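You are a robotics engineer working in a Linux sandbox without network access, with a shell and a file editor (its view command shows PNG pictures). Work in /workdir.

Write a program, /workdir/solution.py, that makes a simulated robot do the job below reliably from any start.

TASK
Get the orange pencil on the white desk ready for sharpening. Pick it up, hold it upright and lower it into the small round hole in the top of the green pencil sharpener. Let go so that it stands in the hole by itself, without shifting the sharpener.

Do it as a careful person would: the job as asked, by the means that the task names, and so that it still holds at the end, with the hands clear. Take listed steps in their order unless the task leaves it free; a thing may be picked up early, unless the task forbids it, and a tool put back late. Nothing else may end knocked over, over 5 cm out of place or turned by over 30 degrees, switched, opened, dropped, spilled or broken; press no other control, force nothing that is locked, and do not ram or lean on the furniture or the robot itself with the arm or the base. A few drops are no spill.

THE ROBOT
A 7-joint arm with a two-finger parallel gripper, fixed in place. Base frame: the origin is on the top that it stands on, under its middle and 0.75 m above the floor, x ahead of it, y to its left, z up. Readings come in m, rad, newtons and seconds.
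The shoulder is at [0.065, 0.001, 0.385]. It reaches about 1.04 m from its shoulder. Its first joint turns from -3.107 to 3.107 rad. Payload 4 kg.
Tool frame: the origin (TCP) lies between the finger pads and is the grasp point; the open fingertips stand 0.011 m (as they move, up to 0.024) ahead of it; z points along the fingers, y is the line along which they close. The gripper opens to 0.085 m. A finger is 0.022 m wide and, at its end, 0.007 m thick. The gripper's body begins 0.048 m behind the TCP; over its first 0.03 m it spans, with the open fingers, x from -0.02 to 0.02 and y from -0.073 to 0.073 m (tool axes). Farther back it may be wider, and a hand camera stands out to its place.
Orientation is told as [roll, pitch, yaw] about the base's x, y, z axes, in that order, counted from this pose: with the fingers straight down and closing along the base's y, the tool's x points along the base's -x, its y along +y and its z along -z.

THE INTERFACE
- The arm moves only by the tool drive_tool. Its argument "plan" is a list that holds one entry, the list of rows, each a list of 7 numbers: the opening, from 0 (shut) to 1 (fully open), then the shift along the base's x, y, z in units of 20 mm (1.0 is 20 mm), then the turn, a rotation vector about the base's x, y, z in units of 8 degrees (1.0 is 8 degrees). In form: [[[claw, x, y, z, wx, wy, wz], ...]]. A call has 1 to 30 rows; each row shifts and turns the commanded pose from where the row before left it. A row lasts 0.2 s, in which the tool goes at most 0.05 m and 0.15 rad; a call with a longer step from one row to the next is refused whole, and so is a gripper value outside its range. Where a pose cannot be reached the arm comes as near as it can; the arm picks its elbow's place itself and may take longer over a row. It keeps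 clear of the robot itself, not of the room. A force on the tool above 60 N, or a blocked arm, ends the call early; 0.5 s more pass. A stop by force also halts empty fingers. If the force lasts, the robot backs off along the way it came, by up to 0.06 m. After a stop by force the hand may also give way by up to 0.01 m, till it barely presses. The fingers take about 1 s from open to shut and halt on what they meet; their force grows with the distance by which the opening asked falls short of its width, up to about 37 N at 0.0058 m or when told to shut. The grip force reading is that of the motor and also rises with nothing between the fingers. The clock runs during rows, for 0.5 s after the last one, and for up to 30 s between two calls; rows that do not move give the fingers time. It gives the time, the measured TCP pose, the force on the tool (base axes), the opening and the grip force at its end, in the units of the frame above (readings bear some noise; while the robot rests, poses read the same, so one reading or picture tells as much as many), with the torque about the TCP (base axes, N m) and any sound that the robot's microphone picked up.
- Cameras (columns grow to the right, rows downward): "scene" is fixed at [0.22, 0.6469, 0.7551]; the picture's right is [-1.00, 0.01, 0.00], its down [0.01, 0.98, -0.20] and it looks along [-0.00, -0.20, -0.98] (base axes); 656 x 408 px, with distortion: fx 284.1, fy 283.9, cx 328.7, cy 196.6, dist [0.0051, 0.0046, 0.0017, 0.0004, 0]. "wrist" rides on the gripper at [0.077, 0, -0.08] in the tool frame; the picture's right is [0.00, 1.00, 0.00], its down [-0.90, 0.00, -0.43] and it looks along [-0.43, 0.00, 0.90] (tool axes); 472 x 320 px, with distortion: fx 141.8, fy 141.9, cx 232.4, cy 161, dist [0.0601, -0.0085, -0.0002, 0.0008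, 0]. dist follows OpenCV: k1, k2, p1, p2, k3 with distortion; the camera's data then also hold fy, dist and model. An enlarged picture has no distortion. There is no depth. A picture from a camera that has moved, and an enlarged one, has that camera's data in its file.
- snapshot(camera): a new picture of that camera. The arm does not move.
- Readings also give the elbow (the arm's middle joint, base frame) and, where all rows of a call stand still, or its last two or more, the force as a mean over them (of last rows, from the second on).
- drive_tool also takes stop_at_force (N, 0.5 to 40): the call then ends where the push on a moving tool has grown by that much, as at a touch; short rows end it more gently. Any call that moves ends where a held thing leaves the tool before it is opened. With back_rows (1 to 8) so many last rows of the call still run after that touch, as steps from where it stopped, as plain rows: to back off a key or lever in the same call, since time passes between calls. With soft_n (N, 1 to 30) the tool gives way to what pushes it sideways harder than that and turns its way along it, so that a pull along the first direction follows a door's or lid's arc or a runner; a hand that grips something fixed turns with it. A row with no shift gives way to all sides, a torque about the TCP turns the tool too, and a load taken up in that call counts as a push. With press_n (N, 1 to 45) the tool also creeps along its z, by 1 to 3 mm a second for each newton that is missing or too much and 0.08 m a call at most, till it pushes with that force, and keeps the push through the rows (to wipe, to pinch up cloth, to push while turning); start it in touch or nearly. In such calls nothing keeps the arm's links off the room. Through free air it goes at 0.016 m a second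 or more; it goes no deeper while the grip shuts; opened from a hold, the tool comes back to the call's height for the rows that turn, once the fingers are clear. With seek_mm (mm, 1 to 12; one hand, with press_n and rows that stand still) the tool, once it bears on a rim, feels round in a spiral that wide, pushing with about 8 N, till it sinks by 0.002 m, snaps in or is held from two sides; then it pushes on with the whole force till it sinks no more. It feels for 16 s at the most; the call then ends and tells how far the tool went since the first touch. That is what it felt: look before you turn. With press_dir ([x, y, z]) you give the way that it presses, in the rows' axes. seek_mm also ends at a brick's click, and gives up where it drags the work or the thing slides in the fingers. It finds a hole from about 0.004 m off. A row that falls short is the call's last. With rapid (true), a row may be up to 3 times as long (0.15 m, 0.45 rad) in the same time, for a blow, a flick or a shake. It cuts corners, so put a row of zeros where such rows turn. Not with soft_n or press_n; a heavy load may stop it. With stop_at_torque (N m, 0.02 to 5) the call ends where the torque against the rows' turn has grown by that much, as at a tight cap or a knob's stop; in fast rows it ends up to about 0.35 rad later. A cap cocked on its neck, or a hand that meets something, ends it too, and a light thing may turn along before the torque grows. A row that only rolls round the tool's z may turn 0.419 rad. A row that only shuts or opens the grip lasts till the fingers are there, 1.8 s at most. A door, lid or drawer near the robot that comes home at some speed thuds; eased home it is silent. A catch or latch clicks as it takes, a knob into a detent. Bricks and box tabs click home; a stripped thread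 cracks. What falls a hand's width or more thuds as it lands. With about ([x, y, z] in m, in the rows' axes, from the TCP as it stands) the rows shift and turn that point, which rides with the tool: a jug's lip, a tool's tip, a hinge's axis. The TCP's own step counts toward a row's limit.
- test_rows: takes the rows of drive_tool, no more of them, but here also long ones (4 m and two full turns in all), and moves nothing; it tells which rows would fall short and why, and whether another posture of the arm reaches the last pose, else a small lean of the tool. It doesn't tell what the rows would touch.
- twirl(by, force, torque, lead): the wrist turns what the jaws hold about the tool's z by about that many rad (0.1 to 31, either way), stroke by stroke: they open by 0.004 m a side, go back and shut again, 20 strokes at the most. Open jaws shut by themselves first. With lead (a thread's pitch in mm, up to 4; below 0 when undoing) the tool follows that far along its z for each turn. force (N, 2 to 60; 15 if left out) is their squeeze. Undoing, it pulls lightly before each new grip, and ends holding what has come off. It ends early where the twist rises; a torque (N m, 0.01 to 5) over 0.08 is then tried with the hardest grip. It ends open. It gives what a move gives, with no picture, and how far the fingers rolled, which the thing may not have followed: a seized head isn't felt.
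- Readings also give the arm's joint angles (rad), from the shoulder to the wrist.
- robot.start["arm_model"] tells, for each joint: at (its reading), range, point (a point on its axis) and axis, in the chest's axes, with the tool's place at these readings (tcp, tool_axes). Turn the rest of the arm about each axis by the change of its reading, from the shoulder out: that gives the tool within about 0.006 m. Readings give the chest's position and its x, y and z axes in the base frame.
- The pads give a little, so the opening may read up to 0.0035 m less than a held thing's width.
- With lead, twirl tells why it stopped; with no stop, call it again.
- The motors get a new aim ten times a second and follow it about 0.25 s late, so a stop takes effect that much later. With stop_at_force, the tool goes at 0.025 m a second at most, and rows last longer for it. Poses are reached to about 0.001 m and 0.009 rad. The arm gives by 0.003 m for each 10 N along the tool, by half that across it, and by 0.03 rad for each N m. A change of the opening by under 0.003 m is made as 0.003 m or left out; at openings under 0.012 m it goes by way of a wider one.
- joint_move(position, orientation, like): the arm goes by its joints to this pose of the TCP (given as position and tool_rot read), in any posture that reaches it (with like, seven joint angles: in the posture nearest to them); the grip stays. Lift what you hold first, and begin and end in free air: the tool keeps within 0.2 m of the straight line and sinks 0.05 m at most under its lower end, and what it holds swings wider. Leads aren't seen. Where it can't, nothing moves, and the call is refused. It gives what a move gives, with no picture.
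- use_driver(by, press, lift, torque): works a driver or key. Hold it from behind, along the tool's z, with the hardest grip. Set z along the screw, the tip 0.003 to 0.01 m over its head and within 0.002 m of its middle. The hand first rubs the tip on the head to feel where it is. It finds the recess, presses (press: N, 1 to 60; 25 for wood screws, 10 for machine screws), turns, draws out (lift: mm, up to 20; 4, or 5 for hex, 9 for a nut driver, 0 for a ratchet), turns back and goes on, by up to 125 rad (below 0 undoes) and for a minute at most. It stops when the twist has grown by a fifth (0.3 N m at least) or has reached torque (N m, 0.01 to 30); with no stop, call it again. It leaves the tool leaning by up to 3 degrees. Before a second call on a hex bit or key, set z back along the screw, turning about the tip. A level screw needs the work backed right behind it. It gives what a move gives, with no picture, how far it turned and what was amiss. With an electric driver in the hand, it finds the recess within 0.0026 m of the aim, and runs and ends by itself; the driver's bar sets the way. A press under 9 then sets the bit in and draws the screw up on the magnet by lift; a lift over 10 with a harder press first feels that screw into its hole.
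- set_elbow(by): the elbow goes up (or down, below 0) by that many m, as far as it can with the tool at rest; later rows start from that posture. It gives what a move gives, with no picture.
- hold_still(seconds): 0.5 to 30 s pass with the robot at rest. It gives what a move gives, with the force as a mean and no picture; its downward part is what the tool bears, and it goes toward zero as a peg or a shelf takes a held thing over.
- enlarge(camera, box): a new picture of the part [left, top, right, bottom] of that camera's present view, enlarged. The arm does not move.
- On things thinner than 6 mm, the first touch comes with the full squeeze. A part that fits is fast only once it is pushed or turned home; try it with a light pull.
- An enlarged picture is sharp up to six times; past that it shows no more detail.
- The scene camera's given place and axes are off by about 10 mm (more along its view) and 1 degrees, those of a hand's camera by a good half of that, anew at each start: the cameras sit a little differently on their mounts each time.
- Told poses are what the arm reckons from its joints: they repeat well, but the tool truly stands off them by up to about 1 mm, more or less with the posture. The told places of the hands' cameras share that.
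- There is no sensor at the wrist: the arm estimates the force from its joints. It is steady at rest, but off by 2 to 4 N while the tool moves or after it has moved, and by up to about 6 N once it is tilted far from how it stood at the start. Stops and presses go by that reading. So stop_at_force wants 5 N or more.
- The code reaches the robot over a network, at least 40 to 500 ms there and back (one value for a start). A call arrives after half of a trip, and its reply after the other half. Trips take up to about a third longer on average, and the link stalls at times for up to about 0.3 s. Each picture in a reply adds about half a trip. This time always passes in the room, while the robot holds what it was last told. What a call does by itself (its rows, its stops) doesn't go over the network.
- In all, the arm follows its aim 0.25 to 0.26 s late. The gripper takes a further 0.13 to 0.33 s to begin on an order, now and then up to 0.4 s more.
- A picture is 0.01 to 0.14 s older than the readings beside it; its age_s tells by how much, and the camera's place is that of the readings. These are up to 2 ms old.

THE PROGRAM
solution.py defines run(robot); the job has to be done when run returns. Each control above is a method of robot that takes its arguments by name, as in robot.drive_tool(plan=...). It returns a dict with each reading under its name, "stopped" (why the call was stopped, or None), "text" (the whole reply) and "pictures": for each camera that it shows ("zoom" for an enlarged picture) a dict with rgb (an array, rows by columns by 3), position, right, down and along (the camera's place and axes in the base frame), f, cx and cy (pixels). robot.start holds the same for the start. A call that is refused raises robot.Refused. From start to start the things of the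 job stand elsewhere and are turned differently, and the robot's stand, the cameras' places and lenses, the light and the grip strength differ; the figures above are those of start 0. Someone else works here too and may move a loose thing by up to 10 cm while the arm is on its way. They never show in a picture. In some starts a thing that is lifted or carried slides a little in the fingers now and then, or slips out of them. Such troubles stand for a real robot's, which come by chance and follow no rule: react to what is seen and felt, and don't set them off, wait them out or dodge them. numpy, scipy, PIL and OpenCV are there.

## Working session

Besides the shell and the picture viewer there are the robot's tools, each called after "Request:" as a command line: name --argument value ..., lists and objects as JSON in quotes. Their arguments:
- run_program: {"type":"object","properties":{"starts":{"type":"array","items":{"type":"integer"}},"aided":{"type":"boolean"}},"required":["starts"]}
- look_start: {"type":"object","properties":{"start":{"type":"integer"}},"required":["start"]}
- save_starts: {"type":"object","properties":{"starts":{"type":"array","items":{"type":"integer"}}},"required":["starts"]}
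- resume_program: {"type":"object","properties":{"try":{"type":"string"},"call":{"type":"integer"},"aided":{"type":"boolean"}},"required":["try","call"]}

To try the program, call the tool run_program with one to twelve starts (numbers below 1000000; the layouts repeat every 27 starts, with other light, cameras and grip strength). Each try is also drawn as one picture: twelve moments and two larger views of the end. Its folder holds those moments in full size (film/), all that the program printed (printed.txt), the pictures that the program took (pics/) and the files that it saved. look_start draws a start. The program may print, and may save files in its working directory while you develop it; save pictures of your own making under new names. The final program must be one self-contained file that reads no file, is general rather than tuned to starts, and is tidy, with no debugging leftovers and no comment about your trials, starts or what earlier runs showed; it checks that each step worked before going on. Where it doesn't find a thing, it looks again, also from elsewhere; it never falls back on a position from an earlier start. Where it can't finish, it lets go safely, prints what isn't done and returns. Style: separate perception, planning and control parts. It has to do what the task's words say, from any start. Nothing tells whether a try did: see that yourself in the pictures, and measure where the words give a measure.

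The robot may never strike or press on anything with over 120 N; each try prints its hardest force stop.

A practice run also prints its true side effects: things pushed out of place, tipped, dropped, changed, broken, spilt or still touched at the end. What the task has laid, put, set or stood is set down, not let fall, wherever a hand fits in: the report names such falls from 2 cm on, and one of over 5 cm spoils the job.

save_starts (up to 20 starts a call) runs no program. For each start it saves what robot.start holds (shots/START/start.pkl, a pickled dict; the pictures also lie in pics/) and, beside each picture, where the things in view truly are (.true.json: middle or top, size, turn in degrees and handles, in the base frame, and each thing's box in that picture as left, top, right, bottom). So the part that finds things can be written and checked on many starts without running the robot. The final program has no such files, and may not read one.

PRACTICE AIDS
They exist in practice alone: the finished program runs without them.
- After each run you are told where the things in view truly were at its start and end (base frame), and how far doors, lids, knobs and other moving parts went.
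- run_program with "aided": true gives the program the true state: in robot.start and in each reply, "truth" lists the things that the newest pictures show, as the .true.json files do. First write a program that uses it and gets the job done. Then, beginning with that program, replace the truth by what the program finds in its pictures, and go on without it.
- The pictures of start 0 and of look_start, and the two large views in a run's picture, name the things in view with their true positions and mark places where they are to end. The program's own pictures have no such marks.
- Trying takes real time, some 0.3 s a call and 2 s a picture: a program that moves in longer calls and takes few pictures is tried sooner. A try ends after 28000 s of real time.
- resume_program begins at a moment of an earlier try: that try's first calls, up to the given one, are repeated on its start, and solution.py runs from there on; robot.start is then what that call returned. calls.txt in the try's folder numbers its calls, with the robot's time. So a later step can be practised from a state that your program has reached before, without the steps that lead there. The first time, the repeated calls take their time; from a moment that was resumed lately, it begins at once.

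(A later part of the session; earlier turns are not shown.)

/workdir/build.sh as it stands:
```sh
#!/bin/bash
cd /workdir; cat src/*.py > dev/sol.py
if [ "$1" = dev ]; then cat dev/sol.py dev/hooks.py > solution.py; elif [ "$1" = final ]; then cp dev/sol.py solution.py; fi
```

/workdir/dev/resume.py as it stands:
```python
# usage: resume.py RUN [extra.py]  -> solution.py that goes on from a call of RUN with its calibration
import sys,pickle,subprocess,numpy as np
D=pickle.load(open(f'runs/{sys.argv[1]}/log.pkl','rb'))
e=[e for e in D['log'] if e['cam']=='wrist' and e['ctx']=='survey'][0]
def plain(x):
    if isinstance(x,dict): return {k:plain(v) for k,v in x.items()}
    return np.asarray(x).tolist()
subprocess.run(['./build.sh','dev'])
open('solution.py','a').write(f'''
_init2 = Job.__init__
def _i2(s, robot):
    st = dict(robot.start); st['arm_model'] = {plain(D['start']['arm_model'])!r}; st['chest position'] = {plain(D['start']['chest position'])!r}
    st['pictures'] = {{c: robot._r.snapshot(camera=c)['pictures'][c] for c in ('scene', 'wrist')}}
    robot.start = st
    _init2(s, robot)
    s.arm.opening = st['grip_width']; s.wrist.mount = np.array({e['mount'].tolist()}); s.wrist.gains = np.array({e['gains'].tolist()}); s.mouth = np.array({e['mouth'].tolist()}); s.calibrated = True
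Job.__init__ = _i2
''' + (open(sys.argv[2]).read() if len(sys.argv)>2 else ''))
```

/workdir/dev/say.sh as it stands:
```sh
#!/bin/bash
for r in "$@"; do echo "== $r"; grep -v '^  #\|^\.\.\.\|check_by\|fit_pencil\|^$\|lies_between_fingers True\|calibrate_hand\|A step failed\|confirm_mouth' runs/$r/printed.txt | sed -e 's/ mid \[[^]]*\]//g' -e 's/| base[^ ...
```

Request:
run_program --starts '[124,125,126,127,128,129,130,131,132,133,134,135]'

```text
start 124: the program ran to its end; ended at 124 s after 98 calls; force stops 0; side effects: none; picture: runs/020_start124/film.png
truly, at the start (base frame, m): pencil middle [0.356, 0.661, 0.004], turned -48.0 degrees; sharpener hole top [0.23, 0.371, 0.085], turned 45.0 degrees; sharpener crank middle [0.188, 0.33, 0.122], turned to 0.0 degrees (shut 0.0, open 360.0); pencil sharpener middle [0.23, 0.371, 0.063], turned -135.0 degrees; shavings drawer middle [0.204, 0.397, 0.028], slid to 0.0 (shut 0.0, open 0.052); eraser middle [0.318, 0.601, 0.006], turned -115.0 degrees; banded card bundle middle [0.488, 0.561, 0.025], turned -143.0 degrees; banded card bundle middle [0.512, 0.529, 0.025], turned -143.0 degrees; banded card bundle middle [0.536, 0.497, 0.025], turned -143.0 degrees
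truly, at the end (base frame, m): pencil middle [0.226, 0.374, 0.171], turned -46.0 degrees; sharpener hole top [0.23, 0.371, 0.085], turned 45.0 degrees; sharpener crank middle [0.188, 0.33, 0.122], turned to -0.0 degrees (shut 0.0, open 360.0); pencil sharpener middle [0.23, 0.371, 0.063], turned -135.0 degrees; shavings drawer middle [0.204, 0.397, 0.028], slid to 0.0 (shut 0.0, open 0.052); eraser middle [0.318, 0.601, 0.006], turned -115.0 degrees
truly, parts that move: sharpener crank turns from 0 (shut) to 360 (open) degrees: 0 at the start, 0 to 0 on the way, -0 at the end; shavings drawer slides from 0 (shut) to 52 (open) mm: 0 at the start, 0 to 0 on the way, 0 at the end; desk left drawer slides from 0 (shut) to 320 (open) mm: 0 at the start, 0 to 0 on the way, 0 at the end; desk right drawer slides from 0 (shut) to 320 (open) mm: 0 at the start, 0 to 0 on the way, 0 at the end
The pencil stands in the sharpener.

start 125: the program ran to its end; ended at 122 s after 143 calls; force stops 0; side effects: none; picture: runs/020_start125/film.png
truly, at the start (base frame, m): pencil middle [0.375, 0.441, 0.004], turned 177.0 degrees; sharpener hole top [0.23, 0.371, 0.085], turned 45.0 degrees; sharpener crank middle [0.188, 0.33, 0.122], turned to 0.0 degrees (shut 0.0, open 360.0); pencil sharpener middle [0.23, 0.371, 0.063], turned -135.0 degrees; shavings drawer middle [0.204, 0.397, 0.028], slid to 0.0 (shut 0.0, open 0.052); banded card bundle middle [0.536, 0.497, 0.025], turned -143.0 degrees; banded card bundle middle [0.56, 0.465, 0.025], turned -143.0 degrees; banded card bundle middle [0.512, 0.529, 0.025], turned -143.0 degrees; card tray middle [0.537, 0.495, 0.025], turned -143.0 degrees; banded card bundle middle [0.488, 0.561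, 0.025], turned -143.0 degrees; eraser middle [0.318, 0.601, 0.006], turned -115.0 degrees
truly, at the end (base frame, m): pencil middle [0.222, 0.377, 0.17], turned -39.0 degrees; sharpener hole top [0.23, 0.371, 0.085], turned 45.0 degrees; sharpener crank middle [0.188, 0.33, 0.122], turned to -0.0 degrees (shut 0.0, open 360.0); pencil sharpener middle [0.23, 0.371, 0.063], turned -135.0 degrees; shavings drawer middle [0.204, 0.397, 0.028], slid to 0.0 (shut 0.0, open 0.052); eraser middle [0.318, 0.601, 0.006], turned -115.0 degrees
truly, parts that move: sharpener crank turns from 0 (shut) to 360 (open) degrees: 0 at the start, 0 to 0 on the way, -0 at the end; shavings drawer slides from 0 (shut) to 52 (open) mm: 0 at the start, 0 to 0 on the way, 0 at the end
A step failed: the pencil is no longer under the hand.
The pencil stands in the sharpener.

start 126: the program ran to its end; ended at 110 s after 116 calls; force stops 0; side effects: none; picture: runs/020_start126/film.png
truly, at the start (base frame, m): pencil middle [0.31, 0.665, 0.004], turned -112.0 degrees; sharpener hole top [0.265, 0.336, 0.085], turned 45.0 degrees; sharpener crank middle [0.223, 0.294, 0.122], turned to 0.0 degrees (shut 0.0, open 360.0); pencil sharpener middle [0.265, 0.336, 0.063], turned -135.0 degrees; shavings drawer middle [0.239, 0.362, 0.028], slid to 0.0 (shut 0.0, open 0.052)
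truly, at the end (base frame, m): pencil middle [0.276, 0.336, 0.17], turned 178.0 degrees; sharpener hole top [0.265, 0.336, 0.085], turned 45.0 degrees; sharpener crank middle [0.223, 0.294, 0.122], turned to 0.0 degrees (shut 0.0, open 360.0); pencil sharpener middle [0.265, 0.336, 0.063], turned -135.0 degrees; shavings drawer middle [0.239, 0.362, 0.028], slid to 0.0 (shut 0.0, open 0.052); eraser middle [0.354, 0.566, 0.006], turned -115.0 degrees
truly, parts that move: sharpener crank turns from 0 (shut) to 360 (open) degrees: 0 at the start, 0 to 0 on the way, 0 at the end; shavings drawer slides from 0 (shut) to 52 (open) mm: 0 at the start, 0 to 0 on the way, 0 at the end
The pencil stands in the sharpener.

start 127: the program ran to its end; ended at 228 s after 273 calls; force stops 0; side effects: none; picture: runs/020_start127/film.png
truly, at the start (base frame, m): pencil middle [0.383, 0.442, 0.004], turned 154.0 degrees; sharpener hole top [0.23, 0.371, 0.085], turned 45.0 degrees; sharpener crank middle [0.188, 0.33, 0.122], turned to 0.0 degrees (shut 0.0, open 360.0); pencil sharpener middle [0.23, 0.371, 0.063], turned -135.0 degrees; shavings drawer middle [0.204, 0.397, 0.028], slid to 0.0 (shut 0.0, open 0.052)
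truly, at the end (base frame, m): pencil middle [0.224, 0.378, 0.17], turned -39.0 degrees; sharpener hole top [0.23, 0.371, 0.085], turned 45.0 degrees; sharpener crank middle [0.188, 0.33, 0.122], turned to 0.0 degrees (shut 0.0, open 360.0); pencil sharpener middle [0.23, 0.371, 0.063], turned -135.0 degrees; shavings drawer middle [0.204, 0.397, 0.028], slid to 0.0 (shut 0.0, open 0.052); eraser middle [0.318, 0.601, 0.006], turned -115.0 degrees
truly, parts that move: sharpener crank turns from 0 (shut) to 360 (open) degrees: 0 at the start, 0 to 0 on the way, 0 at the end; shavings drawer slides from 0 (shut) to 52 (open) mm: 0 at the start, 0 to 0 on the way, 0 at the end
A step failed: the pencil is no longer under the hand.
A step failed: the pencil's point does not settle over the hole.
A step failed: stopped in row 12: the force on the tool changed by as much as was asked; the commanded pose now lies on the row's line, as far along as the tool got.
The pencil stands in the sharpener.

start 128: the program ran to its end; ended at 122 s after 113 calls; force stops 0; side effects: none; picture: runs/020_start128/film.png
truly, at the start (base frame, m): pencil middle [0.44, 0.619, 0.004], turned -128.0 degrees; sharpener hole top [0.265, 0.407, 0.085], turned 45.0 degrees; paper floor lamp middle [0.516, -0.12, 0.105], turned -45.0 degrees; book middle [0.814, -0.127, 0.416], turned -135.0 degrees; book middle [0.839, -0.095, 0.412], turned -135.0 degrees; book middle [0.836, -0.121, 0.417], turned -135.0 degrees; book middle [0.861, -0.087, 0.414], turned -135.0 degrees
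truly, at the end (base frame, m): pencil middle [0.256, 0.408, 0.17], turned -18.0 degrees; sharpener hole top [0.265, 0.407, 0.085], turned 45.0 degrees; sharpener crank middle [0.223, 0.365, 0.122], turned to -0.0 degrees (shut 0.0, open 360.0); pencil sharpener middle [0.265, 0.407, 0.063], turned -135.0 degrees; shavings drawer middle [0.239, 0.432, 0.028], slid to 0.0 (shut 0.0, open 0.052)
truly, parts that move: sharpener crank turns from 0 (shut) to 360 (open) degrees: 0 at the start, 0 to 0 on the way, -0 at the end; shavings drawer slides from 0 (shut) to 52 (open) mm: 0 at the start, 0 to 0 on the way, 0 at the end
The pencil stands in the sharpener.

start 129: the program ran to its end; ended at 147 s after 154 calls; force stops 0; side effects: none; picture: runs/020_start129/film.png
truly, at the start (base frame, m): pencil middle [0.379, 0.666, 0.004], turned 127.0 degrees; sharpener hole top [0.23, 0.371, 0.085], turned 45.0 degrees; sharpener crank middle [0.188, 0.33, 0.122], turned to 0.0 degrees (shut 0.0, open 360.0); pencil sharpener middle [0.23, 0.371, 0.063], turned -135.0 degrees; shavings drawer middle [0.204, 0.397, 0.028], slid to 0.0 (shut 0.0, open 0.052); eraser middle [0.318, 0.601, 0.006], turned -115.0 degrees; banded card bundle middle [0.512, 0.529, 0.025], turned -143.0 degrees; banded card bundle middle [0.488, 0.561, 0.025], turned -143.0 degrees; banded card bundle middle [0.536, 0.497, 0.025], turned -143.0 degrees; card tray middle [0.537, 0.495, 0.025], turned -143.0 degrees; banded card bundle middle [0.56, 0.465, 0.025], turned -143.0 degrees
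truly, at the end (base frame, m): pencil middle [0.23, 0.377, 0.171], turned -104.0 degrees; sharpener hole top [0.23, 0.371, 0.085], turned 45.0 degrees; sharpener crank middle [0.188, 0.33, 0.122], turned to -0.0 degrees (shut 0.0, open 360.0); pencil sharpener middle [0.23, 0.371, 0.063], turned -135.0 degrees; shavings drawer middle [0.204, 0.397, 0.028], slid to 0.0 (shut 0.0, open 0.052); eraser middle [0.318, 0.601, 0.006], turned -115.0 degrees
truly, parts that move: sharpener crank turns from 0 (shut) to 360 (open) degrees: 0 at the start, 0 to 0 on the way, -0 at the end; shavings drawer slides from 0 (shut) to 52 (open) mm: 0 at the start, 0 to 0 on the way, 0 at the end
A step failed: stopped in row 5: the held thing left the tool; the commanded pose is now the measured one.
The pencil stands in the sharpener.

start 130: the program ran to its end; ended at 104 s after 121 calls; force stops 0; side effects: none; picture: runs/020_start130/film.png
truly, at the start (base frame, m): pencil middle [0.301, 0.679, 0.004], turned 62.0 degrees; sharpener hole top [0.23, 0.371, 0.085], turned 45.0 degrees; sharpener crank middle [0.188, 0.33, 0.122], turned to 0.0 degrees (shut 0.0, open 360.0); pencil sharpener middle [0.23, 0.371, 0.063], turned -135.0 degrees; shavings drawer middle [0.204, 0.397, 0.028], slid to 0.0 (shut 0.0, open 0.052)
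truly, at the end (base frame, m): pencil middle [0.235, 0.372, 0.171], turned -153.0 degrees; sharpener hole top [0.23, 0.371, 0.085], turned 45.0 degrees; sharpener crank middle [0.188, 0.33, 0.122], turned to 0.0 degrees (shut 0.0, open 360.0); pencil sharpener middle [0.23, 0.371, 0.063], turned -135.0 degrees; shavings drawer middle [0.204, 0.397, 0.028], slid to 0.0 (shut 0.0, open 0.052); eraser middle [0.318, 0.601, 0.006], turned -115.0 degrees
truly, parts that move: sharpener crank turns from 0 (shut) to 360 (open) degrees: 0 at the start, 0 to 0 on the way, 0 at the end; shavings drawer slides from 0 (shut) to 52 (open) mm: 0 at the start, 0 to 0 on the way, 0 at the end
The pencil stands in the sharpener.

start 131: the program ran to its end; ended at 148 s after 113 calls; force stops 0; side effects: none; picture: runs/020_start131/film.png
truly, at the start (base frame, m): pencil middle [0.412, 0.495, 0.004], turned -136.0 degrees; sharpener hole top [0.23, 0.301, 0.085], turned 45.0 degrees; sharpener crank middle [0.188, 0.259, 0.122], turned to 0.0 degrees (shut 0.0, open 360.0); pencil sharpener middle [0.23, 0.301, 0.063], turned -135.0 degrees; banded card bundle middle [0.56, 0.394, 0.025], turned -143.0 degrees; paper floor lamp middle [0.481, -0.226, 0.105], turned -45.0 degrees; banded card bundle middle [0.536, 0.426, 0.025], turned -143.0 degrees; card tray middle [0.537, 0.424, 0.025], turned -143.0 degrees; shavings drawer middle [0.204, 0.326, 0.028], slid to 0.0 (shut 0.0, open 0.052); banded card bundle middle [0.512, 0.458, 0.025], turned -143.0 degrees; banded card bundle middle [0.488, 0.49, 0.025], turned -143.0 degrees
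truly, at the end (base frame, m): pencil middle [0.236, 0.3, 0.171], turned 172.0 degrees; sharpener hole top [0.23, 0.301, 0.085], turned 45.0 degrees; sharpener crank middle [0.188, 0.259, 0.122], turned to 0.0 degrees (shut 0.0, open 360.0); pencil sharpener middle [0.23, 0.301, 0.063], turned -135.0 degrees; shavings drawer middle [0.204, 0.326, 0.028], slid to 0.0 (shut 0.0, open 0.052); eraser middle [0.318, 0.53, 0.006], turned -115.0 degrees
truly, parts that move: sharpener crank turns from 0 (shut) to 360 (open) degrees: 0 at the start, 0 to 0 on the way, 0 at the end; shavings drawer slides from 0 (shut) to 52 (open) mm: 0 at the start, 0 to 0 on the way, 0 at the end
The pencil stands in the sharpener.

start 132: the program ran to its end; ended at 592 s after 491 calls; force stops 0; side effects: none; picture: runs/020_start132/film.png
truly, at the start (base frame, m): pencil middle [0.368, 0.653, 0.004], turned -29.0 degrees; sharpener hole top [0.23, 0.371, 0.085], turned 45.0 degrees; sharpener crank middle [0.188, 0.33, 0.122], turned to 0.0 degrees (shut 0.0, open 360.0); pencil sharpener middle [0.23, 0.371, 0.063], turned -135.0 degrees; banded card bundle middle [0.56, 0.465, 0.025], turned -143.0 degrees; banded card bundle middle [0.536, 0.497, 0.025], turned -143.0 degrees; card tray middle [0.537, 0.495, 0.025], turned -143.0 degrees; banded card bundle middle [0.512, 0.529, 0.025], turned -143.0 degrees; shavings drawer middle [0.204, 0.397, 0.028], slid to 0.0 (shut 0.0, open 0.052); banded card bundle middle [0.488, 0.561, 0.025], turned -143.0 degrees
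truly, at the end (base frame, m): pencil middle [0.355, 0.703, 0.004], turned -28.0 degrees; eraser middle [0.318, 0.601, 0.006], turned -115.0 degrees; banded card bundle middle [0.488, 0.561, 0.025], turned -143.0 degrees; studded box lid middle [0.56, 0.786, 0.142], turned -135.0 degrees; paper carton middle [0.548, 0.789, 0.258], turned -135.0 degrees; studded box middle [0.56, 0.786, 0.078], turned -135.0 degrees; banded card bundle middle [0.512, 0.529, 0.025], turned -143.0 degrees; shavings drawer middle [0.204, 0.397, 0.028], slid to 0.0 (shut 0.0, open 0.052); banded card bundle middle [0.536, 0.497, 0.025], turned -143.0 degrees; pencil sharpener middle [0.23, 0.371, 0.063], turned -135.0 degrees; card tray middle [0.537, 0.495, 0.025], turned -143.0 degrees; paper carton lid middle [0.548, 0.789, 0.342], turned -135.0 degrees; banded card bundle middle [0.56, 0.465, 0.025], turned -143.0 degrees; sharpener crank middle [0.188, 0.33, 0.122], turned to 0.0 degrees (shut 0.0, open 360.0)
truly, parts that move: sharpener crank turns from 0 (shut) to 360 (open) degrees: 0 at the start, 0 to 0 on the way, 0 at the end; shavings drawer slides from 0 (shut) to 52 (open) mm: 0 at the start, 0 to 0 on the way, 0 at the end
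A step failed: the arm fell short of its aim.
A step failed: the arm fell short of its aim.
A step failed: the arm fell short of its aim.
A step failed: the arm fell short of its aim.
A step failed: the arm fell short of its aim.
A step failed: the arm fell short of its aim.
A step failed: the arm fell short of its aim.
A step failed: the arm fell short of its aim.
A step failed: the arm fell short of its aim.
A step failed: the arm fell short of its aim.
A step failed: the arm fell short of its aim.
A step failed: the arm fell short of its aim.
Not done: the pencil is not standing in the sharpener.

start 133: the program ran to its end; ended at 121 s after 127 calls; force stops 0; side effects: none; picture: runs/020_start133/film.png
truly, at the start (base frame, m): pencil middle [0.312, 0.659, 0.004], turned -28.0 degrees; sharpener hole top [0.194, 0.336, 0.085], turned 45.0 degrees; sharpener crank middle [0.153, 0.294, 0.122], turned to 0.0 degrees (shut 0.0, open 360.0); pencil sharpener middle [0.194, 0.336, 0.063], turned -135.0 degrees; shavings drawer middle [0.169, 0.362, 0.028], slid to 0.0 (shut 0.0, open 0.052); eraser middle [0.283, 0.566, 0.006], turned -115.0 degrees; banded card bundle middle [0.453, 0.525, 0.025], turned -143.0 degrees; banded card bundle middle [0.477, 0.493, 0.025], turned -143.0 degrees; banded card bundle middle [0.501, 0.461, 0.025], turned -143.0 degrees; card tray middle [0.502, 0.46, 0.025], turned -143.0 degrees; banded card bundle middle [0.525, 0.429, 0.025], turned -143.0 degrees
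truly, at the end (base frame, m): pencil middle [0.193, 0.34, 0.171], turned -59.0 degrees; sharpener hole top [0.194, 0.336, 0.085], turned 45.0 degrees; sharpener crank middle [0.153, 0.294, 0.122], turned to -0.0 degrees (shut 0.0, open 360.0); pencil sharpener middle [0.194, 0.336, 0.063], turned -135.0 degrees; shavings drawer middle [0.169, 0.362, 0.028], slid to 0.0 (shut 0.0, open 0.052); banded card bundle middle [0.525, 0.429, 0.025], turned -143.0 degrees; banded card bundle middle [0.501, 0.461, 0.025], turned -143.0 degrees; banded card bundle middle [0.477, 0.493, 0.025], turned -143.0 degrees; card tray middle [0.502, 0.46, 0.025], turned -143.0 degrees; banded card bundle middle [0.453, 0.525, 0.025], turned -143.0 degrees
truly, parts that move: sharpener crank turns from 0 (shut) to 360 (open) degrees: 0 at the start, 0 to 0 on the way, -0 at the end; shavings drawer slides from 0 (shut) to 52 (open) mm: 0 at the start, 0 to 0 on the way, 0 at the end
The pencil stands in the sharpener.

start 134: the program ran to its end; ended at 109 s after 110 calls; force stops 0; side effects: none; picture: runs/020_start134/film.png
truly, at the start (base frame, m): pencil middle [0.354, 0.4, 0.004], turned -82.0 degrees; sharpener hole top [0.194, 0.336, 0.085], turned 45.0 degrees; paper floor lamp middle [0.446, -0.191, 0.105], turned -45.0 degrees; book middle [0.79, -0.157, 0.414], turned -135.0 degrees; book middle [0.744, -0.198, 0.416], turned -135.0 degrees; book middle [0.804, -0.145, 0.412], turned -135.0 degrees; book middle [0.766, -0.192, 0.417], turned -135.0 degrees; folder middle [0.958, -0.053, 0.394], turned -143.0 degrees; folder middle [0.959, -0.052, 0.356], turned -145.0 degrees; folder middle [0.959, -0.052, 0.368], turned -147.0 degrees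; folder middle [0.959, -0.052, 0.34], turned -150.0 degrees
truly, at the end (base frame, m): pencil middle [0.195, 0.331, 0.171], turned 111.0 degrees; sharpener hole top [0.194, 0.336, 0.085], turned 45.0 degrees; sharpener crank middle [0.153, 0.294, 0.122], turned to 0.0 degrees (shut 0.0, open 360.0); pencil sharpener middle [0.194, 0.336, 0.063], turned -135.0 degrees; shavings drawer middle [0.169, 0.362, 0.028], slid to 0.0 (shut 0.0, open 0.052); eraser middle [0.283, 0.566, 0.006], turned -115.0 degrees
truly, parts that move: sharpener crank turns from 0 (shut) to 360 (open) degrees: 0 at the start, 0 to 0 on the way, 0 at the end; shavings drawer slides from 0 (shut) to 52 (open) mm: 0 at the start, 0 to 0 on the way, 0 at the end
The pencil stands in the sharpener.

start 135: the program ran to its end; ended at 175 s after 160 calls; force stops 0; side effects: none; picture: runs/020_start135/film.png
truly, at the start (base frame, m): pencil middle [0.359, 0.621, 0.004], turned -18.0 degrees; sharpener hole top [0.23, 0.301, 0.085], turned 45.0 degrees; sharpener crank middle [0.188, 0.259, 0.122], turned to 0.0 degrees (shut 0.0, open 360.0); banded card bundle middle [0.56, 0.394, 0.025], turned -143.0 degrees; pencil sharpener middle [0.23, 0.301, 0.063], turned -135.0 degrees; banded card bundle middle [0.536, 0.426, 0.025], turned -143.0 degrees; card tray middle [0.537, 0.424, 0.025], turned -143.0 degrees; banded card bundle middle [0.512, 0.458, 0.025], turned -143.0 degrees; paper floor lamp middle [0.481, -0.226, 0.105], turned -45.0 degrees
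truly, at the end (base frame, m): pencil middle [0.228, 0.305, 0.171], turned -60.0 degrees; sharpener hole top [0.23, 0.301, 0.085], turned 45.0 degrees; sharpener crank middle [0.188, 0.259, 0.122], turned to -0.0 degrees (shut 0.0, open 360.0); pencil sharpener middle [0.23, 0.301, 0.063], turned -135.0 degrees; shavings drawer middle [0.204, 0.326, 0.028], slid to 0.0 (shut 0.0, open 0.052); eraser middle [0.318, 0.53, 0.006], turned -115.0 degrees
truly, parts that move: sharpener crank turns from 0 (shut) to 360 (open) degrees: 0 at the start, 0 to 0 on the way, -0 at the end; shavings drawer slides from 0 (shut) to 52 (open) mm: 0 at the start, 0 to 0 on the way, 0 at the end; desk left drawer slides from 0 (shut) to 320 (open) mm: 0 at the start, 0 to 0 on the way, 0 at the end
A step failed: the pencil is no longer under the hand.
The pencil stands in the sharpener.
```

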